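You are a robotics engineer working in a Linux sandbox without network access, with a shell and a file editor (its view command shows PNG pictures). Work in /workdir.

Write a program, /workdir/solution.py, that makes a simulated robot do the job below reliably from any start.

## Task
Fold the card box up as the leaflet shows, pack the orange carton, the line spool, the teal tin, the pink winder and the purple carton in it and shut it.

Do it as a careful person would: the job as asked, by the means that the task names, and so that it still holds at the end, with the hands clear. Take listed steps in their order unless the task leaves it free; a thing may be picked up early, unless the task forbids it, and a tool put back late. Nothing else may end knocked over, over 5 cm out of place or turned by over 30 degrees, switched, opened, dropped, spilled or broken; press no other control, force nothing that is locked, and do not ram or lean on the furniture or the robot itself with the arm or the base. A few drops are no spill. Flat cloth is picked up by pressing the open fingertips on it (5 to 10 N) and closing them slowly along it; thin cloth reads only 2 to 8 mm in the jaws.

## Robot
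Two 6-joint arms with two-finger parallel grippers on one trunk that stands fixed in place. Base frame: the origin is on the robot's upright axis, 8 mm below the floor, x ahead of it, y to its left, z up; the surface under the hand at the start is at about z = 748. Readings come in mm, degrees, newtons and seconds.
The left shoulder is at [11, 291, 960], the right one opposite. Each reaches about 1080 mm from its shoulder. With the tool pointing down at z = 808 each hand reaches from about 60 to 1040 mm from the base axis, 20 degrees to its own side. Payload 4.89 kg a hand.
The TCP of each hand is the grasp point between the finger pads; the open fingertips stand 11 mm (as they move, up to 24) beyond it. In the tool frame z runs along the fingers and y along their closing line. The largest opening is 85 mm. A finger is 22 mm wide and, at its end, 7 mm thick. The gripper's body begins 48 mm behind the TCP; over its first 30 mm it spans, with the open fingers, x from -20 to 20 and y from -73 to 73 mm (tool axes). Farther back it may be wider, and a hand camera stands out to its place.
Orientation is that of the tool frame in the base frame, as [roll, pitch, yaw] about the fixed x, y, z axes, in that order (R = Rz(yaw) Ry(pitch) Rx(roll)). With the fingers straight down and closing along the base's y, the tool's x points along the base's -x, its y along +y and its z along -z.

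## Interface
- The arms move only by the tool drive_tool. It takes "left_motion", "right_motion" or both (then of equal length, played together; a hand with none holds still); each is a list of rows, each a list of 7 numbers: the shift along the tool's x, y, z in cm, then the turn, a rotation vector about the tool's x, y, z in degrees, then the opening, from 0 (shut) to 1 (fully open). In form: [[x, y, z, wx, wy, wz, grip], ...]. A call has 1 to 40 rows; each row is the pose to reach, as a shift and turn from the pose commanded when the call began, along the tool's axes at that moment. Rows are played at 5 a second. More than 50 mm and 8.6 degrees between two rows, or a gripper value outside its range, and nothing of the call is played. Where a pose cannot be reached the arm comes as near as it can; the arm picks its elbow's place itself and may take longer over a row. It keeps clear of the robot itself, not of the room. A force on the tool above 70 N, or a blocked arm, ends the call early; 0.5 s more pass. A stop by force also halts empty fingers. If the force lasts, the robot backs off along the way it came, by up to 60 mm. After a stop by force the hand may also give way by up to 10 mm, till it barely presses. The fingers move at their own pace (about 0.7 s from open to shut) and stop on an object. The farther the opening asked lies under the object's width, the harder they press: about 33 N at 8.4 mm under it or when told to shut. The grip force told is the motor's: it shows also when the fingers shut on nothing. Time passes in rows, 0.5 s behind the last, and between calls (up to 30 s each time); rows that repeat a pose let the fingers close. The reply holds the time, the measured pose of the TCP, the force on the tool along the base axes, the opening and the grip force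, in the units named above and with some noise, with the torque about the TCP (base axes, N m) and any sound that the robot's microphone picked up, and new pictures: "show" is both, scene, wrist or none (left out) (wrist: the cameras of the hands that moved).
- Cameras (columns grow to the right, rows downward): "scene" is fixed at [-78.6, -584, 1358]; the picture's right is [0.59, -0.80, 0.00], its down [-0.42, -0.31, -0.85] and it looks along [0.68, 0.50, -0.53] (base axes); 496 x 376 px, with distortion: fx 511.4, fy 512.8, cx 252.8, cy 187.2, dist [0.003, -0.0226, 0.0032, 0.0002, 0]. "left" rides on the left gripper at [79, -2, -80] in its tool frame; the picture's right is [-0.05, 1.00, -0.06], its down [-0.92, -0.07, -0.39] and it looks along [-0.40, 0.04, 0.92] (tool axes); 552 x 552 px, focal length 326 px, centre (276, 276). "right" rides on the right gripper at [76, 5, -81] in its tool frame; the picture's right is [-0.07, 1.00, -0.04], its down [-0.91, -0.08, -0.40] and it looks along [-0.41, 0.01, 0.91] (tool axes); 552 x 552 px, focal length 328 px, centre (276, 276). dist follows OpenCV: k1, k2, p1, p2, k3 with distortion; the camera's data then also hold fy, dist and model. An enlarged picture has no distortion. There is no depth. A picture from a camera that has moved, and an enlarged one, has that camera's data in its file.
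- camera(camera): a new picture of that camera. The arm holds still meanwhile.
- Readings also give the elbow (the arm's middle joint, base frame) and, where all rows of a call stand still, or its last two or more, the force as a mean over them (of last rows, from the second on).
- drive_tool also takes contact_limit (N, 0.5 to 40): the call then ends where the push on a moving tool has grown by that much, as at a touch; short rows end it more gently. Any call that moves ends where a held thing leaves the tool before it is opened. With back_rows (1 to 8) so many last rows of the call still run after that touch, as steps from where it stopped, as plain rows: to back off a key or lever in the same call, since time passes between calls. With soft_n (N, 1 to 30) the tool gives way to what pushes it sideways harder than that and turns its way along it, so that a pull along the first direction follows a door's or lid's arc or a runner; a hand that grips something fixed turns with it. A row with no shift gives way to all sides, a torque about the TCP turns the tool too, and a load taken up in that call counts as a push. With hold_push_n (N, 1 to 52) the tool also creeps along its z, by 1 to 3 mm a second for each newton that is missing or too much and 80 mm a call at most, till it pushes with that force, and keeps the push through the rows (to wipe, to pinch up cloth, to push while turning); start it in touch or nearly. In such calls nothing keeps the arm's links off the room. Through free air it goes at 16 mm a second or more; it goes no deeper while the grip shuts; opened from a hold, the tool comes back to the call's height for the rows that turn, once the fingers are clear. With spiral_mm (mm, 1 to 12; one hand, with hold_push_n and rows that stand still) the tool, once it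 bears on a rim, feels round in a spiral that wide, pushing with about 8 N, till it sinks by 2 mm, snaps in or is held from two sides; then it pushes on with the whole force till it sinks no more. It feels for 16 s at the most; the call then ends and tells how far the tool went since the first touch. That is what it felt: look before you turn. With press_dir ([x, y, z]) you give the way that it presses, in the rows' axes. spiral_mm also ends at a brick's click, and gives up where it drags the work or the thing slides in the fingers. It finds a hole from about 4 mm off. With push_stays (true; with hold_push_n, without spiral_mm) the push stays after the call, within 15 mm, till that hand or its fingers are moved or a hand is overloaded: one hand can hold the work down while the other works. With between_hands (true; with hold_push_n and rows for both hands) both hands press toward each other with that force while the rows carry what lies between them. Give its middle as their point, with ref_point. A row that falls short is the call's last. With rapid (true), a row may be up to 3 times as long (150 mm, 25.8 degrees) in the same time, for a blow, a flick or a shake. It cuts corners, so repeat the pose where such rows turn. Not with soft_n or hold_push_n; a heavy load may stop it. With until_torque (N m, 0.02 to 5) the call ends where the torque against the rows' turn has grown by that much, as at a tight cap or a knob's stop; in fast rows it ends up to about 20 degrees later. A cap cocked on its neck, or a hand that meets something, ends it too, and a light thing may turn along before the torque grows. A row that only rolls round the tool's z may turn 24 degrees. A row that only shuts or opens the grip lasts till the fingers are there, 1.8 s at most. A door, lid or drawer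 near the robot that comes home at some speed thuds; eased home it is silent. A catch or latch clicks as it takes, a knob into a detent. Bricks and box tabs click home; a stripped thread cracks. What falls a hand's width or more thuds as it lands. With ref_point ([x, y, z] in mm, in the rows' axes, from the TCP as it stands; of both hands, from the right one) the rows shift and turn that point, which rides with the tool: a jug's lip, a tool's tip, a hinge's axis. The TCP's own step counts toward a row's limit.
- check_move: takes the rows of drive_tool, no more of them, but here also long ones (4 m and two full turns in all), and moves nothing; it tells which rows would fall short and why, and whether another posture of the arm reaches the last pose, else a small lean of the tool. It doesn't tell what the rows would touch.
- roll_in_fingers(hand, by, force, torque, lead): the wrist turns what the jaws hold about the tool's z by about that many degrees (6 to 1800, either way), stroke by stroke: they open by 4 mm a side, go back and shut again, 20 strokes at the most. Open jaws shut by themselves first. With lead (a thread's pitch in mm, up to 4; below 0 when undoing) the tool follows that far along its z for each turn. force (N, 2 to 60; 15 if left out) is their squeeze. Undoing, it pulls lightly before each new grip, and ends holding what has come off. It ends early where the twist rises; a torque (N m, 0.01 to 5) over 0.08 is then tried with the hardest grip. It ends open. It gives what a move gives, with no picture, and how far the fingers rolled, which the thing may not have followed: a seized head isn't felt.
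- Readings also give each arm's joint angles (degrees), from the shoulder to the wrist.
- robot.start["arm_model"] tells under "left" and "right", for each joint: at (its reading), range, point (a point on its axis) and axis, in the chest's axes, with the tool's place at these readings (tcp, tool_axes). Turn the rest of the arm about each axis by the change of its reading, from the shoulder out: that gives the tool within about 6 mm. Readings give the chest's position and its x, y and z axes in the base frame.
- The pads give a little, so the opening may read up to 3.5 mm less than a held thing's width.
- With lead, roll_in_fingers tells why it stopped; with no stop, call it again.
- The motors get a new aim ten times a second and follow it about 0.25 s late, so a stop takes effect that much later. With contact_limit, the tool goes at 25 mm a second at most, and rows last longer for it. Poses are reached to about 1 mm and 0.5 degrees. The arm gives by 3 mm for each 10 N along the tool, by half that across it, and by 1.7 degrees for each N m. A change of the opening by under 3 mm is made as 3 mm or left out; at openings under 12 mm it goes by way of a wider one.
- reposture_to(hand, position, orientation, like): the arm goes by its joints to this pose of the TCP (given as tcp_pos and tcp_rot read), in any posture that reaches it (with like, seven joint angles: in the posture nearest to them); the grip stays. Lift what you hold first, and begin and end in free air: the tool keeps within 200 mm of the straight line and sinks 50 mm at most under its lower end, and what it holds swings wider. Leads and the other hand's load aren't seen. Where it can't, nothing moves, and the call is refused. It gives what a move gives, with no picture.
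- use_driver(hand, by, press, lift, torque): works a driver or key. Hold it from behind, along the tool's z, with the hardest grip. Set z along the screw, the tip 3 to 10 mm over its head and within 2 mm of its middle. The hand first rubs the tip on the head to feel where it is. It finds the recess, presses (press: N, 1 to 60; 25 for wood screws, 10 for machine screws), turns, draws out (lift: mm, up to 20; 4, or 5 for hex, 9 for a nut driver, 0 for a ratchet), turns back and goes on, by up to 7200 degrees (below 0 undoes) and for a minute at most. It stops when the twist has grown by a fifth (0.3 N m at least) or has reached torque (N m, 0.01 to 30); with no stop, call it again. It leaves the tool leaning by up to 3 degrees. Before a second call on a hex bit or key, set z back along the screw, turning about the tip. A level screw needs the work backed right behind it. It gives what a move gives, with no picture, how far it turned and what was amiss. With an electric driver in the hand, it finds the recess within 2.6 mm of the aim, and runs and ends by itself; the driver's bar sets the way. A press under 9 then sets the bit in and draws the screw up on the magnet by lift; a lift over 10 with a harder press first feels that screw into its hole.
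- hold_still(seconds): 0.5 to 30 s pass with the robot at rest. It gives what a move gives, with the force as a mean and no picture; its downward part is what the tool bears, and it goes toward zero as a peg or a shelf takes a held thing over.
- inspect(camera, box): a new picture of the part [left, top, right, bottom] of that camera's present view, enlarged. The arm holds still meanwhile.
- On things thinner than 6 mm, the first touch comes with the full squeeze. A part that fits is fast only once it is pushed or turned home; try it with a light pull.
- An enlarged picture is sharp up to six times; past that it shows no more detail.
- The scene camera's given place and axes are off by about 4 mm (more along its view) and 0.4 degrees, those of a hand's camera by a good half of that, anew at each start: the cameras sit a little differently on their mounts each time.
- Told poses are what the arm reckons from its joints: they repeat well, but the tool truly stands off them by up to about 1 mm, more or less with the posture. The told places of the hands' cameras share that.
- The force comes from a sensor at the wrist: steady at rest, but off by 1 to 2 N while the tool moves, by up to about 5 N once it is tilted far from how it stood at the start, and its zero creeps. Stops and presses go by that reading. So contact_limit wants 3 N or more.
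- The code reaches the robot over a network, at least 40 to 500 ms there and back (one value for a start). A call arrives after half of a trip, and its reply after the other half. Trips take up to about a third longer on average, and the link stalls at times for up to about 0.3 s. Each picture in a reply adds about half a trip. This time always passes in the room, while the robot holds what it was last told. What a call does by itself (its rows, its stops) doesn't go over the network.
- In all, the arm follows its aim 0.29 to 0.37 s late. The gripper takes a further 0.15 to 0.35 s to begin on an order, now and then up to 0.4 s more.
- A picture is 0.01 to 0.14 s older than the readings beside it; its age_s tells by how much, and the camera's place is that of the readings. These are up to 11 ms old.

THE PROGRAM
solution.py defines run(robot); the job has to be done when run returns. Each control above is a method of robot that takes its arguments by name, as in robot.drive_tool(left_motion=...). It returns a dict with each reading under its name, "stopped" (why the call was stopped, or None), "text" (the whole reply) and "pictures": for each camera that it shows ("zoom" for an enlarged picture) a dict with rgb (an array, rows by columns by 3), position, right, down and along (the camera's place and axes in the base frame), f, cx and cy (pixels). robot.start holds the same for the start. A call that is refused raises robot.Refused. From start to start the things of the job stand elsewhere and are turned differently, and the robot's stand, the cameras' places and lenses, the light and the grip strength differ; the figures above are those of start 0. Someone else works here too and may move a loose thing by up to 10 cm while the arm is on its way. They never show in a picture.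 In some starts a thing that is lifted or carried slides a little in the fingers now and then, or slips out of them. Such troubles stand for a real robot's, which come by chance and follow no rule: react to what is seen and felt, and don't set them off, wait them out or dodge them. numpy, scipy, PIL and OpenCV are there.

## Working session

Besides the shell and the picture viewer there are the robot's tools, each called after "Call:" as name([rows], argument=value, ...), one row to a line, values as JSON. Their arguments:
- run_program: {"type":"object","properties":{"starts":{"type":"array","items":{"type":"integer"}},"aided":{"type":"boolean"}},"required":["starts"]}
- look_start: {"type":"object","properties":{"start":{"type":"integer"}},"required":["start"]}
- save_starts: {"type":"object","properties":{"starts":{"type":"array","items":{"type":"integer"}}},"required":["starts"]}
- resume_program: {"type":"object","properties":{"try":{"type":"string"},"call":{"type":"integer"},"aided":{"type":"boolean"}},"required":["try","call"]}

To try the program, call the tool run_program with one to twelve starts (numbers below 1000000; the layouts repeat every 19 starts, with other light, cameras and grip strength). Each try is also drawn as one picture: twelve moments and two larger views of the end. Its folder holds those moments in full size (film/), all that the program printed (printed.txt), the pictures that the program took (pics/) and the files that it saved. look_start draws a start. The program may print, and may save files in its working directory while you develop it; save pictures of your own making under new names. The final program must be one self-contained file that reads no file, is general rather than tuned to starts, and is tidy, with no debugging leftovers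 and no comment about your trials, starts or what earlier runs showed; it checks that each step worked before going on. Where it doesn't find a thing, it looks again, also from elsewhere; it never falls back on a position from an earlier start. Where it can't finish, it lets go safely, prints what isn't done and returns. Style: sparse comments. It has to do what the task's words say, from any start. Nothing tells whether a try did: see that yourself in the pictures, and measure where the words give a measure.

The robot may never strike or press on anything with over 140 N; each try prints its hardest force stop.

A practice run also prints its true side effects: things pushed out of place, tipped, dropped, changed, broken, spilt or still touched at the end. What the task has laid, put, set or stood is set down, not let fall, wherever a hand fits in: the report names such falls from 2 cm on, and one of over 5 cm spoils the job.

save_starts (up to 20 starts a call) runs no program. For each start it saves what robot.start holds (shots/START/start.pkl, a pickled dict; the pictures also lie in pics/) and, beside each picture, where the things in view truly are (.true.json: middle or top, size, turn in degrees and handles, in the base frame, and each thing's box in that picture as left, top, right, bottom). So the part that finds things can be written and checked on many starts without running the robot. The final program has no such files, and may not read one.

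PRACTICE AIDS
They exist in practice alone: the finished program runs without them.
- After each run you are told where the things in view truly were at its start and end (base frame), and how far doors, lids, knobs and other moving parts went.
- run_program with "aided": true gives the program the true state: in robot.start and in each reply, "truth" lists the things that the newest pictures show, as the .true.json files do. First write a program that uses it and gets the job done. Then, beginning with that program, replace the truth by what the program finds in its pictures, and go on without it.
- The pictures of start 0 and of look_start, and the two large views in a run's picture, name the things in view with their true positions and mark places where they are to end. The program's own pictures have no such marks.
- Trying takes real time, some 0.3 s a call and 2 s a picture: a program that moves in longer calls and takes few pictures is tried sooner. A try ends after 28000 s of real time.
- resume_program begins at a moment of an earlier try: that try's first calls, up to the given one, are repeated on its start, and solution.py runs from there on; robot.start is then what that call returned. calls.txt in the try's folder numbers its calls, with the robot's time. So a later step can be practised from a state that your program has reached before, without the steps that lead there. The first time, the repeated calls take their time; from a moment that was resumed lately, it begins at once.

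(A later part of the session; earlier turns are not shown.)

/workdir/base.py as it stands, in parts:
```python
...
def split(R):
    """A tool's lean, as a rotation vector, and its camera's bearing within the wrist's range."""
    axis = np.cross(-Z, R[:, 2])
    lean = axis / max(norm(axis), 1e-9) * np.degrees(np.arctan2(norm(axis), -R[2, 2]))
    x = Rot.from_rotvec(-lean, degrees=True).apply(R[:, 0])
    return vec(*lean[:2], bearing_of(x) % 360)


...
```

Call:
resume_program(try="056_start1902", call=270, aided=true)

```text
start 1902: the program ran to its end; ended at 831 s after 13 calls; force stops 0; side effects: the hand isn't clear of set stops; picture: runs/060_start1902/film.png
truly, at the start (base frame, mm): card box middle [559.0, 77.0, 745.0], turned -70.0 degrees; orange carton middle [646.0, 365.0, 754.0], turned -136.0 degrees; card box inside top [560.0, 77.0, 747.0], turned -70.0 degrees; line spool middle [520.0, 253.0, 753.0], turned -148.0 degrees; teal tin middle [509.0, -148.0, 755.0], turned -113.0 degrees; purple carton middle [622.0, -258.0, 754.0], turned 36.0 degrees; card box left back ear middle [594.0, 207.0, 745.0], turned to 0.0 degrees (shut 90.0, open 0.0); card box left side middle [521.0, 181.0, 745.0], turned to 0.0 degrees (shut 90.0, open 0.0); card box left lid wing middle [669.0, 223.0, 745.0], turned to 0.0 degrees (shut 90.0, open 0.0); card box left front ear middle [447.0, 154.0, 745.0], turned to 0.0 degrees (shut 90.0, open 0.0); card box back wall middle [632.0, 103.0, 745.0], turned to -0.0 degrees (shut 90.0, open 0.0); card box lid middle [701.0, 128.0, 745.0], turned to -0.0 degrees (shut 90.0, open 0.0); card box front wall middle [485.0, 50.0, 745.0], turned to -0.0 degrees (shut 90.0, open 0.0);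 card box lid flap middle [765.0, 151.0, 745.0], turned to 0.0 degrees (shut 90.0, open 0.0); card box wall top middle [464.0, 42.0, 745.0], turned to -0.0 degrees (shut 90.0, open 0.0); card box inner wall middle [443.0, 35.0, 745.0], turned to 0.0 degrees (shut 90.0, open 0.0)
truly, at the end (base frame, mm): card box middle [536.0, 94.0, 745.0], turned -90.0 degrees; orange carton middle [570.0, 126.0, 757.0], turned 89.0 degrees; line spool middle [524.0, 151.0, 756.0], turned -114.0 degrees; teal tin middle [523.0, 104.0, 758.0], turned -146.0 degrees; purple carton middle [623.0, -258.0, 754.0], turned 36.0 degrees; card box left lid wing middle [665.0, 180.0, 811.0], turned to 92.2 degrees (shut 90.0, open 0.0); card box left side middle [537.0, 186.0, 764.0], turned to 89.5 degrees (shut 90.0, open 0.0); card box lid middle [671.0, 93.0, 798.0], turned to -0.0 degrees (shut 90.0, open 0.0); card box wall top middle [480.0, 94.0, 784.0], turned to 87.4 degrees (shut 90.0, open 0.0); card box back wall middle [611.0, 94.0, 756.0], turned to 34.9 degrees (shut 90.0, open 0.0); card box inner wall middle [484.0, 94.0, 765.0], turned to 91.5 degrees (shut 90.0, open 0.0); card box front wall middle [477.0, 94.0, 764.0], turned to 89.2 degrees (shut 90.0, open 0.0)
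truly, parts that move: card box left back ear turns from 90 (shut) to 0 (open) degrees: 0 at the start, 0 to 0 on the way, 0 at the end; card box left side turns from 90 (shut) to 0 (open) degrees: 0 at the start, 0 to 89.5 on the way, 89.5 at the end; card box left lid wing turns from 90 (shut) to 0 (open) degrees: 0 at the start, 0 to 92.2 on the way, 92.2 at the end; card box left front ear turns from 90 (shut) to 0 (open) degrees: 0 at the start, 0 to 0 on the way, 0 at the end; card box back wall turns from 90 (shut) to 0 (open) degrees: -0 at the start, -0 to 34.9 on the way, 34.9 at the end; card box lid turns from 90 (shut) to 0 (open) degrees: -0 at the start, -0 to -0 on the way, -0 at the end; card box front wall turns from 90 (shut) to 0 (open) degrees: -0 at the start, -0 to 89.2 on the way, 89.2 at the end; card box lid flap turns from 90 (shut) to 0 (open) degrees: 0 at the start, 0 to 0 on the way, 0 at the end
start t813.0 w40.7/18.2 ; idth: 40.7
right_finger_force: 18.2
right_joint angles: [2.7, 32.0, 0.0, 109.5, 141.5, 89.7, 56.5]
right_elbow: [284.2, -402.1, 1320.9]
right joints allow a turn about the tool's z of: [110.0, -230.0]
chest position: [-0.2, -0.1, 960.1]
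chest axes: [[1.0, 0.0, 0.0], [0.0, 1.0, 0.0], [0.0, 0.0, 1.0]]
[('orange carton', [94.0, 27.0, 20.0]), ('purple carton', [44.0, 32.0, 21.0])]

ask 55.1 t816.2 w55.2/0.1 ;  t817.6 w55.2/0.0 ; 
ask 42.1 t820.3 w42.4/0.1 ;  t821.6 w42.4/0.0 ;  t823.0 w42.4/0.0 ; 
ask 39.1 t824.8 w41.2/5.6 ;  t826.1 w41.2/5.7 ;  t827.5 w41.2/5.9 ; 
ask 55.1 t829.6 w55.6/0.0 ;  t831.0 w55.6/0.1 ;
```

```bash
cd /workdir && cat > solution.py <<'E'
def run(robot):
    def show(tag, r):
        print(tag, "w%.1f/%.1f" % (r["right_gripper_width"], r["right_finger_force"]), r["stopped"] or "", end="; ")
    def grip(w, rows=4, holds=0, z=0, y=0):
        show("ask %.1f" % w, robot.drive_tool(right_motion=[[0, y, z, 0, 0, 0, w / 85]] * rows))
        for _ in range(holds):
            show("", robot.hold_still(seconds=0.5))
    for k, w in enumerate((42.1, 42.1, 42.1, 42.5, 41.7, 41.3, 41, 40.5, 40, 39.5, 39, 38.5, 38, 37, 36, 35, 42.1)):
        grip(w, z=-0.47, holds=1)
        grip(65.1, z=0.47, y=0.1 * (-1) ** k)
        print()
E
```

```text
(no output)
```

Call:
resume_program(try="056_start1902", call=269)

```text
start 1902: the program ran to its end; ended at 897 s after 51 calls; force stops 0; side effects: the hand isn't clear of set stops; picture: runs/061_start1902/film.png
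truly, at the start (base frame, mm): card box middle [559.0, 77.0, 745.0], turned -70.0 degrees; orange carton middle [646.0, 365.0, 754.0], turned -136.0 degrees; card box inside top [560.0, 77.0, 747.0], turned -70.0 degrees; line spool middle [520.0, 253.0, 753.0], turned -148.0 degrees; teal tin middle [509.0, -148.0, 755.0], turned -113.0 degrees; purple carton middle [622.0, -258.0, 754.0], turned 36.0 degrees; card box left back ear middle [594.0, 207.0, 745.0], turned to 0.0 degrees (shut 90.0, open 0.0); card box left side middle [521.0, 181.0, 745.0], turned to 0.0 degrees (shut 90.0, open 0.0); card box left lid wing middle [669.0, 223.0, 745.0], turned to 0.0 degrees (shut 90.0, open 0.0); card box left front ear middle [447.0, 154.0, 745.0], turned to 0.0 degrees (shut 90.0, open 0.0); card box back wall middle [632.0, 103.0, 745.0], turned to -0.0 degrees (shut 90.0, open 0.0); card box lid middle [701.0, 128.0, 745.0], turned to -0.0 degrees (shut 90.0, open 0.0); card box front wall middle [485.0, 50.0, 745.0], turned to -0.0 degrees (shut 90.0, open 0.0); card box lid flap middle [765.0, 151.0, 745.0], turned to 0.0 degrees (shut 90.0, open 0.0); card box wall top middle [464.0, 42.0, 745.0], turned to -0.0 degrees (shut 90.0, open 0.0); card box inner wall middle [443.0, 35.0, 745.0], turned to 0.0 degrees (shut 90.0, open 0.0)
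truly, at the end (base frame, mm): card box middle [536.0, 94.0, 745.0], turned -90.0 degrees; orange carton middle [570.0, 126.0, 757.0], turned 89.0 degrees; line spool middle [524.0, 151.0, 756.0], turned -114.0 degrees; teal tin middle [523.0, 104.0, 758.0], turned -146.0 degrees; purple carton middle [623.0, -259.0, 754.0], turned 36.0 degrees; card box left lid wing middle [665.0, 180.0, 811.0], turned to 92.2 degrees (shut 90.0, open 0.0); card box left side middle [537.0, 186.0, 764.0], turned to 89.5 degrees (shut 90.0, open 0.0); card box lid middle [671.0, 93.0, 798.0], turned to -0.0 degrees (shut 90.0, open 0.0); card box wall top middle [480.0, 94.0, 784.0], turned to 87.4 degrees (shut 90.0, open 0.0); card box back wall middle [611.0, 94.0, 756.0], turned to 34.9 degrees (shut 90.0, open 0.0); card box inner wall middle [484.0, 94.0, 765.0], turned to 91.5 degrees (shut 90.0, open 0.0); card box front wall middle [477.0, 94.0, 764.0], turned to 89.2 degrees (shut 90.0, open 0.0)
truly, parts that move: card box left back ear turns from 90 (shut) to 0 (open) degrees: 0 at the start, 0 to 0 on the way, 0 at the end; card box left side turns from 90 (shut) to 0 (open) degrees: 0 at the start, 0 to 89.5 on the way, 89.5 at the end; card box left lid wing turns from 90 (shut) to 0 (open) degrees: 0 at the start, 0 to 92.2 on the way, 92.2 at the end; card box left front ear turns from 90 (shut) to 0 (open) degrees: 0 at the start, 0 to 0 on the way, 0 at the end; card box back wall turns from 90 (shut) to 0 (open) degrees: -0 at the start, -0 to 34.9 on the way, 34.9 at the end; card box lid turns from 90 (shut) to 0 (open) degrees: -0 at the start, -0 to -0 on the way, -0 at the end; card box front wall turns from 90 (shut) to 0 (open) degrees: -0 at the start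, -0 to 89.2 on the way, 89.2 at the end; card box lid flap turns from 90 (shut) to 0 (open) degrees: 0 at the start, 0 to 0 on the way, 0 at the end
ask 42.1 w43.7/3.8 ;  w43.7/4.1 ; ask 65.1 w65.1/0.1 ; 
ask 42.1 w43.7/4.1 ;  w43.7/4.4 ; ask 65.1 w65.1/0.1 ; 
ask 42.1 w43.7/4.7 ;  w43.7/4.0 ; ask 65.1 w65.1/0.2 ; 
ask 42.5 w43.7/4.2 ;  w43.7/4.3 ; ask 65.1 w65.1/0.0 ; 
ask 41.7 w45.6/0.0 stopped in row 4 (right hand): the held thing left the tool; the commanded pose is now the measured one;  w41.6/0.8 ; ask 65.1 w65.5/0.0 ; 
ask 41.3 w41.6/0.1 ;  w41.6/0.0 ; ask 65.1 w65.5/0.1 ; 
ask 41.0 w41.6/2.8 ;  w41.6/2.7 ; ask 65.1 w65.1/0.1 ; 
ask 40.5 w41.6/3.8 ;  w41.6/3.8 ; ask 65.1 w65.1/0.1 ; 
ask 40.0 w41.6/4.5 ;  w41.6/3.9 ; ask 65.1 w65.1/0.0 ; 
ask 39.5 w41.2/5.7 ;  w41.2/5.9 ; ask 65.1 w64.9/0.0 ; 
ask 39.0 w41.2/7.8 ;  w41.2/7.7 ; ask 65.1 w65.5/0.0 ; 
ask 38.5 w41.2/12.2 ;  w41.2/11.2 ; ask 65.1 w65.5/0.0 ; 
ask 38.0 w41.2/12.2 ;  w41.2/12.1 ; ask 65.1 w65.1/0.0 ; 
ask 37.0 w40.7/15.9 ;  w40.7/15.9 ; ask 65.1 w65.1/0.0 ; 
ask 36.0 w40.7/20.5 ;  w40.7/20.3 ; ask 65.1 w64.9/0.1 ; 
ask 35.0 w40.7/24.7 ;  w40.7/25.8 ; ask 65.1 w65.5/0.0 ; 
ask 42.1 w42.8/0.0 ;  w42.8/0.0 ; ask 65.1 w65.5/0.1 ;
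```

```bash
cd /workdir && cat > solution.py <<'E'
import numpy as np
def run(robot):
    T = [robot.start["time"]]
    def grip(w, rows=4, z=0, y=0, quiet=False):
        r = robot.drive_tool(right_motion=[[0, y, z, 0, 0, 0, w / 85]] * rows)
        if not quiet or r["stopped"]:
            print("%.1f>%.1f/%.0f%s" % (w, r["right_gripper_width"], r["right_finger_force"], "!" if r["stopped"] else ""), end=" ")
        return r
    g = np.random.default_rng(0)
    for k in range(36):
        a = 44 + g.uniform(-1, 1.5)
        grip(a + 2, z=-0.4, quiet=True)
        for s in (1.2, 4.4, 7.6):
            r = grip(a - s, quiet=True)
            if r["right_finger_force"] > 8: break
        print("%.1f>%.1f/%.0f" % (a - s, r["right_gripper_width"], r["right_finger_force"]), end=" ")
        grip(65.1, z=0.4, quiet=True)
        grip(65.1, rows=1, y=0.15 * (-1) ** k, quiet=True)
E
```

```text
(no output)
```

Call:
resume_program(try="056_start1902", call=269)

```text
start 1902: the program ran to its end; ended at 1155 s after 204 calls; force stops 0; side effects: the hand isn't clear of set stops; picture: runs/062_start1902/film.png
truly, at the start (base frame, mm): card box middle [559.0, 77.0, 745.0], turned -70.0 degrees; orange carton middle [646.0, 365.0, 754.0], turned -136.0 degrees; card box inside top [560.0, 77.0, 747.0], turned -70.0 degrees; line spool middle [520.0, 253.0, 753.0], turned -148.0 degrees; teal tin middle [509.0, -148.0, 755.0], turned -113.0 degrees; purple carton middle [622.0, -258.0, 754.0], turned 36.0 degrees; card box left back ear middle [594.0, 207.0, 745.0], turned to 0.0 degrees (shut 90.0, open 0.0); card box left side middle [521.0, 181.0, 745.0], turned to 0.0 degrees (shut 90.0, open 0.0); card box left lid wing middle [669.0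, 223.0, 745.0], turned to 0.0 degrees (shut 90.0, open 0.0); card box left front ear middle [447.0, 154.0, 745.0], turned to 0.0 degrees (shut 90.0, open 0.0); card box back wall middle [632.0, 103.0, 745.0], turned to -0.0 degrees (shut 90.0, open 0.0); card box lid middle [701.0, 128.0, 745.0], turned to -0.0 degrees (shut 90.0, open 0.0); card box front wall middle [485.0, 50.0, 745.0], turned to -0.0 degrees (shut 90.0, open 0.0); card box lid flap middle [765.0, 151.0, 745.0], turned to 0.0 degrees (shut 90.0, open 0.0); card box wall top middle [464.0, 42.0, 745.0], turned to -0.0 degrees (shut 90.0, open 0.0); card box inner wall middle [443.0, 35.0, 745.0], turned to 0.0 degrees (shut 90.0, open 0.0)
truly, at the end (base frame, mm): card box middle [536.0, 94.0, 745.0], turned -90.0 degrees; orange carton middle [570.0, 126.0, 757.0], turned 89.0 degrees; line spool middle [524.0, 151.0, 756.0], turned -114.0 degrees; teal tin middle [523.0, 104.0, 758.0], turned -146.0 degrees; purple carton middle [624.0, -258.0, 754.0], turned 37.0 degrees; card box left lid wing middle [665.0, 180.0, 811.0], turned to 92.2 degrees (shut 90.0, open 0.0); card box left side middle [537.0, 186.0, 764.0], turned to 89.5 degrees (shut 90.0, open 0.0); card box lid middle [671.0, 93.0, 798.0], turned to -0.0 degrees (shut 90.0, open 0.0); card box wall top middle [480.0, 94.0, 784.0], turned to 87.4 degrees (shut 90.0, open 0.0); card box back wall middle [611.0, 94.0, 756.0], turned to 34.9 degrees (shut 90.0, open 0.0); card box inner wall middle [484.0, 94.0, 765.0], turned to 91.5 degrees (shut 90.0, open 0.0); card box front wall middle [477.0, 94.0, 764.0], turned to 89.2 degrees (shut 90.0, open 0.0)
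truly, parts that move: card box left back ear turns from 90 (shut) to 0 (open) degrees: 0 at the start, 0 to 0 on the way, 0 at the end; card box left side turns from 90 (shut) to 0 (open) degrees: 0 at the start, 0 to 89.5 on the way, 89.5 at the end; card box left lid wing turns from 90 (shut) to 0 (open) degrees: 0 at the start, 0 to 92.2 on the way, 92.2 at the end; card box left front ear turns from 90 (shut) to 0 (open) degrees: 0 at the start, 0 to 0 on the way, 0 at the end; card box back wall turns from 90 (shut) to 0 (open) degrees: -0 at the start, -0 to 34.9 on the way, 34.9 at the end; card box lid turns from 90 (shut) to 0 (open) degrees: -0 at the start, -0 to -0 on the way, -0 at the end; card box front wall turns from 90 (shut) to 0 (open) degrees: -0 at the start, -0 to 89.2 on the way, 89.2 at the end; card box lid flap turns from 90 (shut) to 0 (open) degrees: 0 at the start, 0 to 0 on the way, 0 at the end
40.2>43.3/12 39.3>42.8/17 38.7>42.8/21 38.6>42.8/21 40.6>43.3/10 40.9>43.3/9 40.1>43.3/15 40.4>43.3/12 40.0>42.8/15 37.7>42.4/21 40.6>42.8/11 35.4>40.3/22 37.5>40.3/13 35.5>40.3/22 37.2>40.3/16 35.8>40.3/21 37.6>40.3/16 36.8>40.3/17 36.1>40.3/20 36.5>40.3/17 35.5>40.3/22 38.9>40.7/9 37.1>40.3/17 37.0>40.3/16 36.9>40.3/16 36.4>40.3/20 37.9>40.7/12 37.9>40.3/12 37.1>40.3/18 37.0>40.3/16 37.1>40.3/16 36.4>40.3/21 38.9>40.7/10 37.2>40.3/16 36.7>40.3/17 36.2>40.3/21
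```

```bash
cd /workdir && cat > solution.py <<'E'
def run(robot):
    def show(tag, r):
        print(tag, "z%.0f w%.1f/%.1f" % (r["right_tcp_pos"][2], r["right_gripper_width"], r["right_finger_force"]), r["stopped"] or "", end="; ")
    def grip(w, rows=4):
        r = robot.drive_tool(right_motion=[[0, 0, 0, 0, 0, 0, w / 85]] * rows); show("ask %.1f" % w, r); return r
    show("start", robot.start)
    show("", robot.hold_still(seconds=1))
    for w in (52, 45, 42, 39, 36, 33):
        if grip(w)["right_finger_force"] > 5: break
E
```

```text
(no output)
```

Call:
resume_program(try="056_start1902", call=285)

```text
start 1902: the program ran to its end; ended at 866 s after 6 calls; force stops 0; side effects: set stops broken; set stops is still touched; picture: runs/063_start1902/film.png
truly, at the start (base frame, mm): card box middle [559.0, 77.0, 745.0], turned -70.0 degrees; orange carton middle [646.0, 365.0, 754.0], turned -136.0 degrees; card box inside top [560.0, 77.0, 747.0], turned -70.0 degrees; line spool middle [520.0, 253.0, 753.0], turned -148.0 degrees; teal tin middle [509.0, -148.0, 755.0], turned -113.0 degrees; purple carton middle [622.0, -258.0, 754.0], turned 36.0 degrees; card box left back ear middle [594.0, 207.0, 745.0], turned to 0.0 degrees (shut 90.0, open 0.0); card box left side middle [521.0, 181.0, 745.0], turned to 0.0 degrees (shut 90.0, open 0.0); card box left lid wing middle [669.0, 223.0, 745.0], turned to 0.0 degrees (shut 90.0, open 0.0); card box left front ear middle [447.0, 154.0, 745.0], turned to 0.0 degrees (shut 90.0, open 0.0); card box back wall middle [632.0, 103.0, 745.0], turned to -0.0 degrees (shut 90.0, open 0.0); card box lid middle [701.0, 128.0, 745.0], turned to -0.0 degrees (shut 90.0, open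 0.0); card box front wall middle [485.0, 50.0, 745.0], turned to -0.0 degrees (shut 90.0, open 0.0); card box lid flap middle [765.0, 151.0, 745.0], turned to 0.0 degrees (shut 90.0, open 0.0); card box wall top middle [464.0, 42.0, 745.0], turned to -0.0 degrees (shut 90.0, open 0.0); card box inner wall middle [443.0, 35.0, 745.0], turned to 0.0 degrees (shut 90.0, open 0.0)
truly, at the end (base frame, mm): card box middle [536.0, 94.0, 745.0], turned -90.0 degrees; orange carton middle [570.0, 126.0, 757.0], turned 89.0 degrees; line spool middle [524.0, 151.0, 756.0], turned -114.0 degrees; teal tin middle [523.0, 104.0, 758.0], turned -146.0 degrees; purple carton middle [623.0, -258.0, 754.0], turned 36.0 degrees; card box left lid wing middle [665.0, 180.0, 811.0], turned to 92.2 degrees (shut 90.0, open 0.0); card box left side middle [537.0, 186.0, 764.0], turned to 89.5 degrees (shut 90.0, open 0.0); card box lid middle [671.0, 93.0, 798.0], turned to -0.0 degrees (shut 90.0, open 0.0); card box wall top middle [480.0, 94.0, 784.0], turned to 87.4 degrees (shut 90.0, open 0.0); card box back wall middle [611.0, 94.0, 756.0], turned to 34.9 degrees (shut 90.0, open 0.0); card box inner wall middle [484.0, 94.0, 765.0], turned to 91.5 degrees (shut 90.0, open 0.0); card box front wall middle [477.0, 94.0, 764.0], turned to 89.2 degrees (shut 90.0, open 0.0)
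truly, parts that move: card box left back ear turns from 90 (shut) to 0 (open) degrees: 0 at the start, 0 to 0 on the way, 0 at the end; card box left side turns from 90 (shut) to 0 (open) degrees: 0 at the start, 0 to 89.5 on the way, 89.5 at the end; card box left lid wing turns from 90 (shut) to 0 (open) degrees: 0 at the start, 0 to 92.2 on the way, 92.2 at the end; card box left front ear turns from 90 (shut) to 0 (open) degrees: 0 at the start, 0 to 0 on the way, 0 at the end; card box back wall turns from 90 (shut) to 0 (open) degrees: -0 at the start, -0 to 34.9 on the way, 34.9 at the end; card box lid turns from 90 (shut) to 0 (open) degrees: -0 at the start, -0 to -0 on the way, -0 at the end; card box front wall turns from 90 (shut) to 0 (open) degrees: -0 at the start, -0 to 89.2 on the way, 89.2 at the end; card box lid flap turns from 90 (shut) to 0 (open) degrees: 0 at the start, 0 to 0 on the way, 0 at the end
start z772 w56.7/0.0 ;  z772 w56.7/0.0 ; ask 52.0 z772 w52.1/0.0 ; ask 45.0 z772 w44.7/0.1 ; ask 42.0 z772 w42.0/0.0 ; ask 39.0 z772 w39.9/2.9 ; ask 36.0 z772 w39.3/17.5 ;
```

```bash
cd /workdir && grep -B2 -h "held thing left" runs/*/log.txt | grep -v "^--" | grep -E "^[0-9]+ t|held thing" | sed -E 's/ \| .*//; s/; the commanded.*//' | cut -c1-110 | paste - - - | tail -40
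```

```text
   !14 stopped in row 1 (left hand): the held thing left the tool	   !1 stopped in row 1 (left hand): the held thing left the tool	   !2 stopped in row 2 (left hand): the held thing left the tool
   !1 stopped in row 2 (left hand): the held thing left the tool	   !5 stopped in row 1 (left hand): the held thing left the tool	   !4 stopped in row 1 (left hand): the held thing left the tool
   !21 stopped in row 3 (right hand): the held thing left the tool	196 t509 pinch<raise_back l[34.8,151.2,6.2] F[-5,5,42] w32.4/7 R[-91.1,15.2,12.5] F[1,1,0] w2.8/28	197 t513 raise_back l[34.7,151.3,6.7] F[-0,1,7] w30.4/1 R[-91.3,58.4,46.3] F[-1,0,-0] w0.0/27
   ! stopped in row 15 (right hand): the held thing left the tool	   MISSED 197 raise_back () stopped in row 15 (right hand): the held thing left the tool	40 t125 carry<grasp<set_aside R[-184.5,-0.7,54.8] F[0,-0,-1] w44.8/17
41 t128 carry<set_aside R[-154.9,-148.7,52.9] F[0,1,0] w41.6/0	   ! stopped in row 7 (right hand): the held thing left the tool	   MISSED 41 set_aside ('teal tin',) stopped in row 7 (right hand): the held thing left the tool
266 t853 carry<grasp<put_in R[239.6,155.6,54.6] F[0,-0,-1] w19.1/20	267 t859 carry<put_in<pack R[207.6,2.6,53.6] F[1,0,0] w15.5/0	   ! stopped in row 23 (right hand): the held thing left the tool
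   MISSED 267 pack ('pink winder',) stopped in row 23 (right hand): the held thing left the tool	276 t864 carry<grasp<put_in R[173.1,-121.9,54.8] F[0,-0,-1] w26.0/20	277 t866 carry<put_in<pack R[90.1,-59.1,53.9] F[0,-1,0] w15.5/0
   ! stopped in row 8 (right hand): the held thing left the tool	   MISSED 277 pack ('orange carton',) stopped in row 8 (right hand): the held thing left the tool	325 t900 carry<grasp<put_in R[319.6,218.6,55.4] F[0,0,-1] w45.6/24
326 t904 carry<put_in<pack R[314.4,-8.4,53.4] F[0,0,-0] w35.2/0	   ! stopped in row 15 (right hand): the held thing left the tool	   MISSED 326 pack ('purple carton',) stopped in row 15 (right hand): the held thing left the tool
338 t933 carry<grasp<put_in R[320.5,38.7,54.5] F[-0,0,-2] w46.0/15	339 t934 carry<put_in<pack R[223.4,22.6,54.0] F[0,0,-1] w40.4/0	   ! stopped in row 5 (right hand): the held thing left the tool
   MISSED 339 pack ('purple carton',) stopped in row 5 (right hand): the held thing left the tool	335 t1106 grasp<lay_flat<recover R[222.7,-14.6,19.8] F[-1,0,-1] w44.1/24	336 t1108 carry<carry<grasp R[222.4,-14.5,65.0] F[-1,0,-1] w39.2/0
   ! stopped in row 3 (right hand): the held thing left the tool	   MISSED 336 pack ('teal tin',) stopped in row 3 (right hand): the held thing left the tool	<run_path>.Missed: stopped in row 3 (right hand): the held thing left the tool
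334 t1098 carry<carry<lay_flat R[296.9,128.9,55.1] F[-1,0,-1] w51.4/17	335 t1102 carry<carry<lay_flat R[296.8,128.1,53.7] F[-1,0,-1] w47.6/0	   ! stopped in row 13 (right hand): the held thing left the tool
   MISSED 335 pack ('line spool',) stopped in row 13 (right hand): the held thing left the tool	458 t1506 carry<carry<grasp R[244.1,-12.0,54.6] F[-1,1,-2] w44.8/16	459 t1508 carry<carry<put_in R[100.2,-4.9,53.4] F[-1,1,-1] w41.6/0
   ! stopped in row 7 (right hand): the held thing left the tool	   MISSED 459 pack ('teal tin',) stopped in row 7 (right hand): the held thing left the tool	
```

```bash
cd /workdir && cat > gs.py <<'E'
import glob,re,pickle,sys
sys.path.insert(0,'.')
rows=[]
for f in sorted(glob.glob('runs/*/log.txt')):
    L=open(f).read().split('\n'); cur=None
    for l in L:
        m=re.match(r'\d+ t\d+ (\S+) .*?[LR]\[[^]]*\] F\[[^]]*\] w([\d.]+)/(\d+)',l)
        if not m: continue
        n,w,F=m.group(1),float(m.group(2)),int(m.group(3))
        if n.startswith('lower<grasp'): cur=[f[5:-8],w,[]]; rows.append(cur)
        elif n.startswith('grasp') and cur: cur[2].append((w,F))
        elif cur: cur[2].append((w,F)); cur=None
for r in rows:
    if len(r[2])>2: print(r[0].replace('_start',':'),r[1],' '.join('%.1f/%d'%x for x in r[2]), '<<<' if r[2][-3][1]>3 and r[2][-3][0]-r[2][-1][0]>1.3 else '')
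print(len(rows))
E
python3 gs.py | paste - - | column -t -s $'\t'
```

```text
bash: column: command not found
```

```bash
cd /workdir && python3 gs.py | awk '{$1=substr($1,2); NF=NF; print}' | cut -d' ' -f1,3- | tr '\n' '|'
```

```text
35:3 44.4/7 44.0/17 44.0/17|35:3 44.4/8 44.0/17 44.0/17|35:5 41.2/0 37.2/0 37.2/0|36:0 26.9/7 26.9/18 26.9/17|36:3 44.4/6 44.0/17 44.0/17|36:3 27.8/6 27.4/18 27.4/18|36:3 44.4/6 44.0/16 44.0/15|36:5 44.0/3 43.7/13 43.1/20 43.1/20|36:5 18.9/5 18.9/19 18.9/18|36:7 46.0/7 45.2/18 45.2/18|36:7 26.2/11 25.1/18 25.1/18|36:7 23.2/0 19.4/0 15.2/0 15.2/0|36:7 25.5/5 24.7/19 24.7/19|36:7 45.6/3 45.2/18 45.2/18|39:0 46.5/13 45.3/20 45.3/20|39:0 26.9/7 26.9/17 26.9/18|39:0 27.1/5 26.9/17 26.9/16|39:0 46.0/7 45.5/19 45.5/20|39:1 44.4/9 42.3/23 42.3/24 <<<|39:1 25.2/11 23.1/22 23.1/21 <<<|39:1 23.4/2 23.1/20 23.1/21|39:10 23.8/8 23.8/21 23.8/21|39:10 24.1/5 23.8/17 23.8/18|39:10 42.8/5 42.5/17 42.5/16|39:11 27.4/8 26.3/20 26.3/20|39:11 26.6/6 26.3/20 26.3/20|39:11 46.8/9 46.4/18 46.4/18|39:2 26.0/11 25.2/30 25.2/30|39:4 25.6/5 25.6/12 25.2/21 25.2/20|39:4 47.6/6 47.6/21 47.6/21|39:4 44.0/5 43.6/12 43.2/21 43.2/21|39:4 21.6/6 21.6/21 21.6/21|39:4 25.6/4 25.2/11 25.2/20 25.2/21|39:4 47.6/4 47.6/21 47.6/20|39:4 38.8/5 38.8/21 38.8/20|39:4 44.0/3 43.2/13 43.2/21 43.2/20|39:5 44.0/4 43.7/11 43.1/19 43.1/20|39:5 18.9/5 18.9/19 18.9/19|39:5 44.0/2 43.7/11 43.1/19 43.1/20|39:5 26.7/4 26.4/11 26.0/20 26.0/20|39:5 26.4/4 26.4/11 26.0/20 26.0/20|39:5 45.9/4 45.9/19 45.9/19|39:5 39.7/4 39.7/19 39.7/20|39:5 18.9/5 18.9/19 18.9/19|39:5 44.0/4 43.7/10 43.1/20 43.1/20|39:6 43.1/6 42.8/17 42.8/17|39:6 27.6/6 27.2/17 27.2/17|39:6 27.6/7 27.2/18 27.2/17|39:6 43.1/5 42.8/17 42.8/17|39:8 22.4/0 18.5/0 14.4/0 14.4/0|39:8 25.2/6 24.8/15 24.8/15|39:8 25.2/5 24.8/15 24.8/15|39:8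 46.4/5 46.0/14 45.6/24 45.6/24|39:8 46.4/5 46.0/15 46.0/15|39:8 46.4/5 46.0/15 46.0/15|39:9 39.8/5 39.8/20 39.8/20|39:9 26.1/5 25.7/15 25.7/15|39:9 26.1/4 25.7/15 25.7/16|39:9 53.0/4 53.0/19 53.0/20|39:9 39.8/4 39.8/19 39.8/20|39:9 19.5/5 19.5/21 19.5/21|39:9 49.1/6 48.8/12 48.8/20 48.8/20|40:1 23.4/2 23.1/20 23.1/21|41:1 23.4/2 23.1/20 23.1/21|42:1 23.4/2 23.1/21 23.1/20|43:1 23.4/3 23.1/21 23.1/20|44:1 23.4/3 23.1/21 23.1/20|45:1 23.4/1 23.1/20 23.1/21|45:1 23.4/1 23.1/20 23.1/20|45:1 23.4/2 23.1/20 23.1/20|46:12 24.0/12 23.6/29 23.6/29|46:12 24.0/12 23.6/30 23.6/30|46:12 45.2/11 44.4/29 44.4/29|46:13 48.7/8 46.7/17 46.7/17 <<<|46:13 26.1/10 24.4/17 24.4/16 <<<|46:13 47.3/8 45.5/17 45.5/18 <<<|46:14 24.8/11 24.4/29 24.4/29|46:14 24.8/11 24.4/29 24.4/28|46:14 49.2/10 48.8/28 48.8/28|46:15 46.4/10 44.0/21 44.0/22 <<<|46:15 25.2/14 23.2/22 23.2/22 <<<|46:15 44.4/9 43.2/24 43.2/24|46:16 23.7/8 23.2/22 23.2/22|46:16 23.7/7 23.2/20 23.2/20|46:16 43.3/6 42.4/21 42.4/22|46:17 48.0/9 47.5/24 47.5/23|46:17 23.2/0 19.2/0 15.2/0 11.2/0 11.2/0|46:17 25.5/8 24.8/23 24.8/24|46:17 48.0/10 47.2/34 47.2/34|46:18 26.9/6 26.5/21 26.5/21|46:18 26.9/7 26.5/18 26.5/18|46:18 43.2/7 42.8/20 42.8/19|46:2 26.0/12 25.2/30 25.2/30|46:2 25.5/11 25.2/30 25.2/30|46:2 43.5/6 42.8/30 42.8/29|46:3 44.8/6 44.0/17 44.0/17|46:3 27.8/4 27.4/18 27.4/18|46:3 44.4/5 44.0/16 44.0/17|46:7 46.0/9 44.8/19 44.8/19|46:7 26.2/11 25.1/18 25.1/18|46:7 25.5/6 24.7/19 24.7/19|46:7 45.6/7 44.8/19 44.8/19|53:115 44.3/5 44.0/16 44.0/16|53:115 25.7/8 25.1/18 25.1/17|54:106 27.2/6 27.2/17 27.2/18|54:109 24.8/8 24.1/23 24.1/23|54:117 44.4/10 42.8/23 42.8/23 <<<|57:1901 44.4/8 43.9/22 43.9/22|57:1901 25.7/8 25.2/23 25.2/23|57:1901 25.7/9 25.2/22 25.2/22|57:1901 44.4/9 43.9/22 43.9/22|57:1902 26.0/9 23.9/22 23.9/22 <<<|57:1902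 43.7/7 42.8/26 42.8/25|57:1905 44.0/6 43.2/18 43.2/18|57:1905 26.4/6 26.4/17 26.4/17|57:1905 43.6/6 43.2/18 43.2/18|57:1907 45.9/8 45.1/29 45.1/29|57:1907 26.3/10 25.5/28 25.5/29|57:1907 26.0/8 25.2/29 25.2/29|77|
```

```bash
cd /workdir && cat > solution.py <<'E'
import numpy as np
def run(robot):
    last = [robot.drive_tool(right_motion=[[0, 0, -2 * k, 0, 0, 0, 65 / 85] for k in (1, 2, 3)])]
    f = open("g.txt", "w")
    def go(tag, rows):
        r = robot.drive_tool(right_motion=[[0, 0, z, 0, 0, 0, w / 85] for z, w in rows])
        print(tag, "%.1f %.1f %.1f %.2f" % (rows[-1][1], r["right_gripper_width"], r["right_finger_force"], r["time"] - last[0]["time"]), file=f, flush=True)
        last[0] = r
    g = np.random.default_rng(0)
    for k in range(40):
        for n in (1, 2, 4):
            w = g.uniform(40, 44)
            go("c%d" % n, [(-0.47, w)] * n)
            go("h%d" % n, [(0, w)])
            go("s%d" % n, [(-0.1, w - 4)] * n)
            go("o%d" % n, [(0.57, 65)] * 2)
E
```

```text
(no output)
```

Call:
resume_program(try="056_start1902", call=269)

```text
start 1902: the program ran to its end; ended at 1548 s after 481 calls; force stops 0; side effects: none; picture: runs/064_start1902/film.png
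truly, at the start (base frame, mm): card box middle [559.0, 77.0, 745.0], turned -70.0 degrees; orange carton middle [646.0, 365.0, 754.0], turned -136.0 degrees; card box inside top [560.0, 77.0, 747.0], turned -70.0 degrees; line spool middle [520.0, 253.0, 753.0], turned -148.0 degrees; teal tin middle [509.0, -148.0, 755.0], turned -113.0 degrees; purple carton middle [622.0, -258.0, 754.0], turned 36.0 degrees; card box left back ear middle [594.0, 207.0, 745.0], turned to 0.0 degrees (shut 90.0, open 0.0); card box left side middle [521.0, 181.0, 745.0], turned to 0.0 degrees (shut 90.0, open 0.0); card box left lid wing middle [669.0, 223.0, 745.0], turned to 0.0 degrees (shut 90.0, open 0.0); card box left front ear middle [447.0, 154.0, 745.0], turned to 0.0 degrees (shut 90.0, open 0.0); card box back wall middle [632.0, 103.0, 745.0], turned to -0.0 degrees (shut 90.0, open 0.0); card box lid middle [701.0, 128.0, 745.0], turned to -0.0 degrees (shut 90.0, open 0.0); card box front wall middle [485.0, 50.0, 745.0], turned to -0.0 degrees (shut 90.0, open 0.0); card box lid flap middle [765.0, 151.0, 745.0], turned to 0.0 degrees (shut 90.0, open 0.0); card box wall top middle [464.0, 42.0, 745.0], turned to -0.0 degrees (shut 90.0, open 0.0); card box inner wall middle [443.0, 35.0, 745.0], turned to 0.0 degrees (shut 90.0, open 0.0)
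truly, at the end (base frame, mm): card box middle [536.0, 94.0, 745.0], turned -90.0 degrees; orange carton middle [570.0, 126.0, 757.0], turned 89.0 degrees; line spool middle [524.0, 151.0, 756.0], turned -114.0 degrees; teal tin middle [523.0, 104.0, 758.0], turned -146.0 degrees; purple carton middle [622.0, -258.0, 754.0], turned 36.0 degrees; card box left lid wing middle [665.0, 180.0, 811.0], turned to 92.2 degrees (shut 90.0, open 0.0); card box left side middle [537.0, 186.0, 764.0], turned to 89.5 degrees (shut 90.0, open 0.0); card box lid middle [671.0, 93.0, 798.0], turned to -0.0 degrees (shut 90.0, open 0.0); card box wall top middle [480.0, 94.0, 784.0], turned to 87.4 degrees (shut 90.0, open 0.0); card box back wall middle [611.0, 94.0, 756.0], turned to 34.9 degrees (shut 90.0, open 0.0); card box inner wall middle [484.0, 94.0, 765.0], turned to 91.5 degrees (shut 90.0, open 0.0); card box front wall middle [477.0, 94.0, 764.0], turned to 89.2 degrees (shut 90.0, open 0.0)
truly, parts that move: card box left back ear turns from 90 (shut) to 0 (open) degrees: 0 at the start, 0 to 0 on the way, 0 at the end; card box left side turns from 90 (shut) to 0 (open) degrees: 0 at the start, 0 to 89.5 on the way, 89.5 at the end; card box left lid wing turns from 90 (shut) to 0 (open) degrees: 0 at the start, 0 to 92.2 on the way, 92.2 at the end; card box left front ear turns from 90 (shut) to 0 (open) degrees: 0 at the start, 0 to 0 on the way, 0 at the end; card box back wall turns from 90 (shut) to 0 (open) degrees: -0 at the start, -0 to 34.9 on the way, 34.9 at the end; card box lid turns from 90 (shut) to 0 (open) degrees: -0 at the start, -0 to -0 on the way, -0 at the end; card box front wall turns from 90 (shut) to 0 (open) degrees: -0 at the start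, -0 to 89.2 on the way, 89.2 at the end; card box lid flap turns from 90 (shut) to 0 (open) degrees: 0 at the start, 0 to 0 on the way, 0 at the end
```

```bash
cd /workdir && python3 - <<'E'
import glob,collections,numpy as np
f=sorted(glob.glob('runs/*/g.txt'))[-1]; D=collections.defaultdict(list)
for l in open(f):
    t,*x=l.split(); D[t].append(list(map(float,x)))
for t,x in sorted(D.items()):
    x=np.array(x); e=x[:,1]-x[:,0]
    print(t,'err',np.percentile(e,[0,10,50,90,100]).round(1),'dt',np.percentile(x[:,3],[0,10,50,90,100]).round(1),'odd',[(i,round(a,1),b,c) for i,(a,b,c) in enumerate(zip(e.tolist(),x[:,2].tolist(),x[:,3].tolist())) if abs(a-np.median(e))>1][:12])
E
```

```text
c1 err [-0.4 -0.2  0.   0.5  0.6] dt [1.7 1.7 1.7 1.7 1.8] odd []
c2 err [-0.6 -0.3  0.1  0.4  0.6] dt [1.3 1.3 1.4 1.9 2. ] odd []
c4 err [-0.5 -0.3  0.2  0.5  0.6] dt [1.7 1.7 1.7 1.8 1.8] odd []
h1 err [-0.4 -0.2  0.   0.5  0.6] dt [1.1 1.1 1.1 1.2 1.2] odd []
h2 err [-0.6 -0.3  0.1  0.4  0.6] dt [1.1 1.1 1.1 1.2 1.2] odd []
h4 err [-0.5 -0.3  0.2  0.5  0.6] dt [1.1 1.1 1.1 1.2 1.2] odd []
o1 err [0.1 0.1 0.1 0.1 0.1] dt [1.3 1.3 1.4 1.9 2. ] odd []
o2 err [0.1 0.1 0.1 0.1 0.1] dt [1.3 1.3 1.9 1.9 2. ] odd []
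o4 err [0.1 0.1 0.1 0.1 0.1] dt [1.3 1.3 1.6 1.9 2. ] odd []
s1 err [-0.4 -0.2  0.   0.5  0.6] dt [1.6 1.7 1.7 1.7 1.8] odd []
s2 err [-0.6 -0.4  0.1  0.4  0.6] dt [1.3 1.3 1.9 1.9 2. ] odd []
s4 err [-0.5 -0.4  0.1  0.4  0.6] dt [1.7 1.7 1.7 1.8 1.8] odd []
```

```bash
cd /workdir && cat > solution.py <<'E'
import numpy as np
def run(robot):
    f = open("g.txt", "w"); Z = [0]
    def go(w, n=4, z=None):
        dz = 0 if z is None else z - Z[0]; Z[0] += dz
        r = robot.drive_tool(right_motion=[[0, 0, dz, 0, 0, 0, w / 85]] * n)
        return r["right_gripper_width"], r["right_finger_force"], int(bool(r["stopped"])), r["right_contact_force"][2]
    g = np.random.default_rng(1)
    W = 43.9
    for k in range(120):
        u = g.uniform(1, 4); kind = "fast" if k % 3 == 2 and k > 40 else "slow"
        if kind == "slow": go(W - u + g.uniform(max(3.2, u + 0.2), 4.5), z=-0.4)
        a = go(W - u, z=-0.47); b = go(W - u, 1)
        print(k, kind, "%.1f %.1f" % (W, u), *a, *b, file=f, flush=True)
        if b[0] + b[1] * 0.04 < W - 1:
            go(W + 4); c = go(W - 4.2); W = c[0] + c[1] * 0.04
            print("#", c, file=f)
        go(W + 21, 3, z=0)
E
```

```text
(no output)
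```

Call:
resume_program(try="056_start1902", call=269)

```text
start 1902: the program ran to its end; ended at 1537 s after 457 calls; force stops 0; side effects: set stops broken; the hand isn't clear of set stops; picture: runs/065_start1902/film.png
truly, at the start (base frame, mm): card box middle [559.0, 77.0, 745.0], turned -70.0 degrees; orange carton middle [646.0, 365.0, 754.0], turned -136.0 degrees; card box inside top [560.0, 77.0, 747.0], turned -70.0 degrees; line spool middle [520.0, 253.0, 753.0], turned -148.0 degrees; teal tin middle [509.0, -148.0, 755.0], turned -113.0 degrees; purple carton middle [622.0, -258.0, 754.0], turned 36.0 degrees; card box left back ear middle [594.0, 207.0, 745.0], turned to 0.0 degrees (shut 90.0, open 0.0); card box left side middle [521.0, 181.0, 745.0], turned to 0.0 degrees (shut 90.0, open 0.0); card box left lid wing middle [669.0, 223.0, 745.0], turned to 0.0 degrees (shut 90.0, open 0.0); card box left front ear middle [447.0, 154.0, 745.0], turned to 0.0 degrees (shut 90.0, open 0.0); card box back wall middle [632.0, 103.0, 745.0], turned to -0.0 degrees (shut 90.0, open 0.0); card box lid middle [701.0, 128.0, 745.0], turned to -0.0 degrees (shut 90.0, open 0.0); card box front wall middle [485.0, 50.0, 745.0], turned to -0.0 degrees (shut 90.0, open 0.0); card box lid flap middle [765.0, 151.0, 745.0], turned to 0.0 degrees (shut 90.0, open 0.0); card box wall top middle [464.0, 42.0, 745.0], turned to -0.0 degrees (shut 90.0, open 0.0); card box inner wall middle [443.0, 35.0, 745.0], turned to 0.0 degrees (shut 90.0, open 0.0)
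truly, at the end (base frame, mm): card box middle [536.0, 94.0, 745.0], turned -90.0 degrees; orange carton middle [570.0, 126.0, 757.0], turned 89.0 degrees; line spool middle [524.0, 151.0, 756.0], turned -114.0 degrees; teal tin middle [523.0, 104.0, 758.0], turned -146.0 degrees; purple carton middle [624.0, -261.0, 754.0], turned 36.0 degrees; card box left lid wing middle [665.0, 180.0, 811.0], turned to 92.2 degrees (shut 90.0, open 0.0); card box left side middle [537.0, 186.0, 764.0], turned to 89.5 degrees (shut 90.0, open 0.0); card box lid middle [671.0, 93.0, 798.0], turned to -0.0 degrees (shut 90.0, open 0.0); card box wall top middle [480.0, 94.0, 784.0], turned to 87.4 degrees (shut 90.0, open 0.0); card box back wall middle [611.0, 94.0, 756.0], turned to 34.9 degrees (shut 90.0, open 0.0); card box inner wall middle [484.0, 94.0, 765.0], turned to 91.5 degrees (shut 90.0, open 0.0); card box front wall middle [477.0, 94.0, 764.0], turned to 89.2 degrees (shut 90.0, open 0.0)
truly, parts that move: card box left back ear turns from 90 (shut) to 0 (open) degrees: 0 at the start, 0 to 0 on the way, 0 at the end; card box left side turns from 90 (shut) to 0 (open) degrees: 0 at the start, 0 to 89.5 on the way, 89.5 at the end; card box left lid wing turns from 90 (shut) to 0 (open) degrees: 0 at the start, 0 to 92.2 on the way, 92.2 at the end; card box left front ear turns from 90 (shut) to 0 (open) degrees: 0 at the start, 0 to 0 on the way, 0 at the end; card box back wall turns from 90 (shut) to 0 (open) degrees: -0 at the start, -0 to 34.9 on the way, 34.9 at the end; card box lid turns from 90 (shut) to 0 (open) degrees: -0 at the start, -0 to -0 on the way, -0 at the end; card box front wall turns from 90 (shut) to 0 (open) degrees: -0 at the start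, -0 to 89.2 on the way, 89.2 at the end; card box lid flap turns from 90 (shut) to 0 (open) degrees: 0 at the start, 0 to 0 on the way, 0 at the end
```

```bash
cd /workdir && python3 - <<'E'
import glob
L=open(sorted(glob.glob('runs/*/g.txt'))[-1]).read().split('\n')
for i,l in enumerate(L):
    x=l.split()
    if l and (x[0]=='#' or L[i+1].startswith('#') or abs(float(x[4])-float(x[8]))>.5 or abs(float(x[5])-float(x[9]))>3 or x[6]=='1' or float(x[5])>float(x[3])*4.5+2): print(l)
print(len(L), L[-2])
E
```

```text
2 slow 43.9 1.9 40.3 31.7 1 1.0 40.3 30.0 0 0.3
# (39.9, 0.1, 1, 0.1)
26 slow 39.9 1.6 39.7 2.6 1 0.3 39.3 2.2 0 0.4
49 slow 39.9 2.3 39.9 1.8 1 0.5 38.4 3.5 0 0.8
# (38.0, 9.9, 0, 0.8)
61 slow 38.4 1.4 37.2 40.0 0 0.3 44.7 1.2 1 0.7
70 slow 38.4 1.9 40.7 2.0 1 0.4 37.6 5.6 0 0.4
97 slow 38.4 2.5 37.6 16.3 0 0.8 37.6 5.4 0 0.3
103 slow 38.4 1.9 38.0 2.1 1 1.1 38.0 5.6 1 0.1
116 fast 38.4 1.9 36.8 39.1 0 0.6 38.0 7.1 1 0.3
123 119 fast 38.4 2.6 37.6 6.6 0 0.2 37.6 6.0 0 0.2
```

```bash
cd /workdir && cat >> gs.py <<'E'
import numpy as np
D=[]
for r in rows:
    if int(r[0][:3])>=46 and r[2] and r[2][0][1]>0:
        w,F=r[2][0]; d=min((r[1]-2*p-w for p in (10,7,4)),key=abs)
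        k='O' if 22.8<w<29 else 'W' if w<22.8 else 'R'
        s=(r[2][1][1]-F)/(4-(w-r[2][1][0])) if len(r[2])>2 else 0
        D.append((k,round(d,1),F,round(s,1)))
for k in 'OWR': print('@',k,' '.join('%.1f:%d%s'%(d,F,'(%.0f)'%s if s else '') for kk,d,F,s in sorted(D) if kk==k))
E
python3 gs.py | grep @; grep -h Setback runs/056_*/printed.txt | cut -c1-80
```

```text
@ O -0.6:9(4) -0.2:7(3) 0.2:6(4) 0.3:7(4) 0.3:8(4) 0.3:8(4) 0.3:11(5) 0.3:11(5) 0.4:9(7) 0.5:11(2) 0.6:8(4) 0.6:10(3) 0.7:8(3) 0.8:6(3) 0.8:6(3) 0.8:14(4) 0.9:6(4) 0.9:12(5) 0.9:12(5) 1.0:4(4) 1.0:10(6) 1.0:11(5) 1.2:12(6) 1.3:8(4) 1.3:8(7)
@ W -0.8:17 -0.8:18 -0.8:19 -0.5:18 -0.4:18 -0.4:19 -0.3:17 -0.3:19 -0.2:17 -0.2:18 -0.1:17 -0.1:19 -0.0:18 0.0:18 0.0:18 -0.0:18 0.0:19 0.2:17 0.2:18 0.2:18 0.2:18 0.4:18 0.4:18 0.6:18
@ R -0.8:18 -0.6:17 -0.6:18 -0.6:18 -0.6:18 -0.6:18 -0.5:18 -0.4:16 -0.4:17 -0.3:18 -0.3:19 -0.3:19 -0.1:9(4) -0.1:17 -0.1:22 0.0:10(8) 0.0:16 0.0:17 0.0:17 0.0:17 0.0:18 0.0:18 0.0:18 0.0:18 0.0:19 0.0:21 0.2:18 0.3:6(3) 0.3:17 0.3:18 0.3:19 0.3:19 0.4:6(3) 0.4:6(4) 0.4:17 0.4:17 0.5:17 0.5:18 0.5:18 0.5:19 0.7:5(3) 0.7:6(5) 0.7:7(4) 0.7:17 0.7:18 0.7:18 0.8:5(3) 0.8:9(5) 0.8:10(5) 0.8:10(5) 0.8:10(7) 0.8:11(6) 0.8:17 0.8:17 0.8:18 0.8:20 0.9:8(4) 0.9:18 0.9:18 0.9:18 0.9:19 1.1:8(4) 1.1:18 1.1:18 1.2:9(4) 1.3:7(4) 1.3:8(7) 1.3:9(4) 1.4:7(6) 1.7:6(7) 1.8:8(4)
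Setback: stopped in row 5 (right hand): the force on the tool passed its limit a
Setback: stopped in row 1 (right hand): the held thing left the tool; the comman
Setback: stopped in row 4 (right hand): the held thing left the tool; the comman
Setback: stopped in row 6 (right hand): the arm was blocked (forearm on somethin
Setback: stopped in row 1 (left hand): the held thing left the tool; the command
Setback: the lid's flap does not stay in.
Setback: the wall is not in the fingers.
Setback: the wall is not in the fingers.
Setback: nothing is in the fingers.
Setback: stopped in row 9 (right hand): the held thing left the tool; the comman
Setback: the lid's flap does not stay in.
Setback: the wall is not in the fingers.
Setback: the wall is not in the fingers.
Setback: the wall is not in the fingers.
Setback: nothing is in the fingers.
Setback: stopped in row 16 (left hand): the held thing left the tool; the comman
```

```bash
cd /workdir && cat > solution.py <<'E'
def run(robot):
    print(robot.start["text"])
    robot.camera(camera="scene"); robot.camera(camera="right")
E
```

```text
(no output)
```

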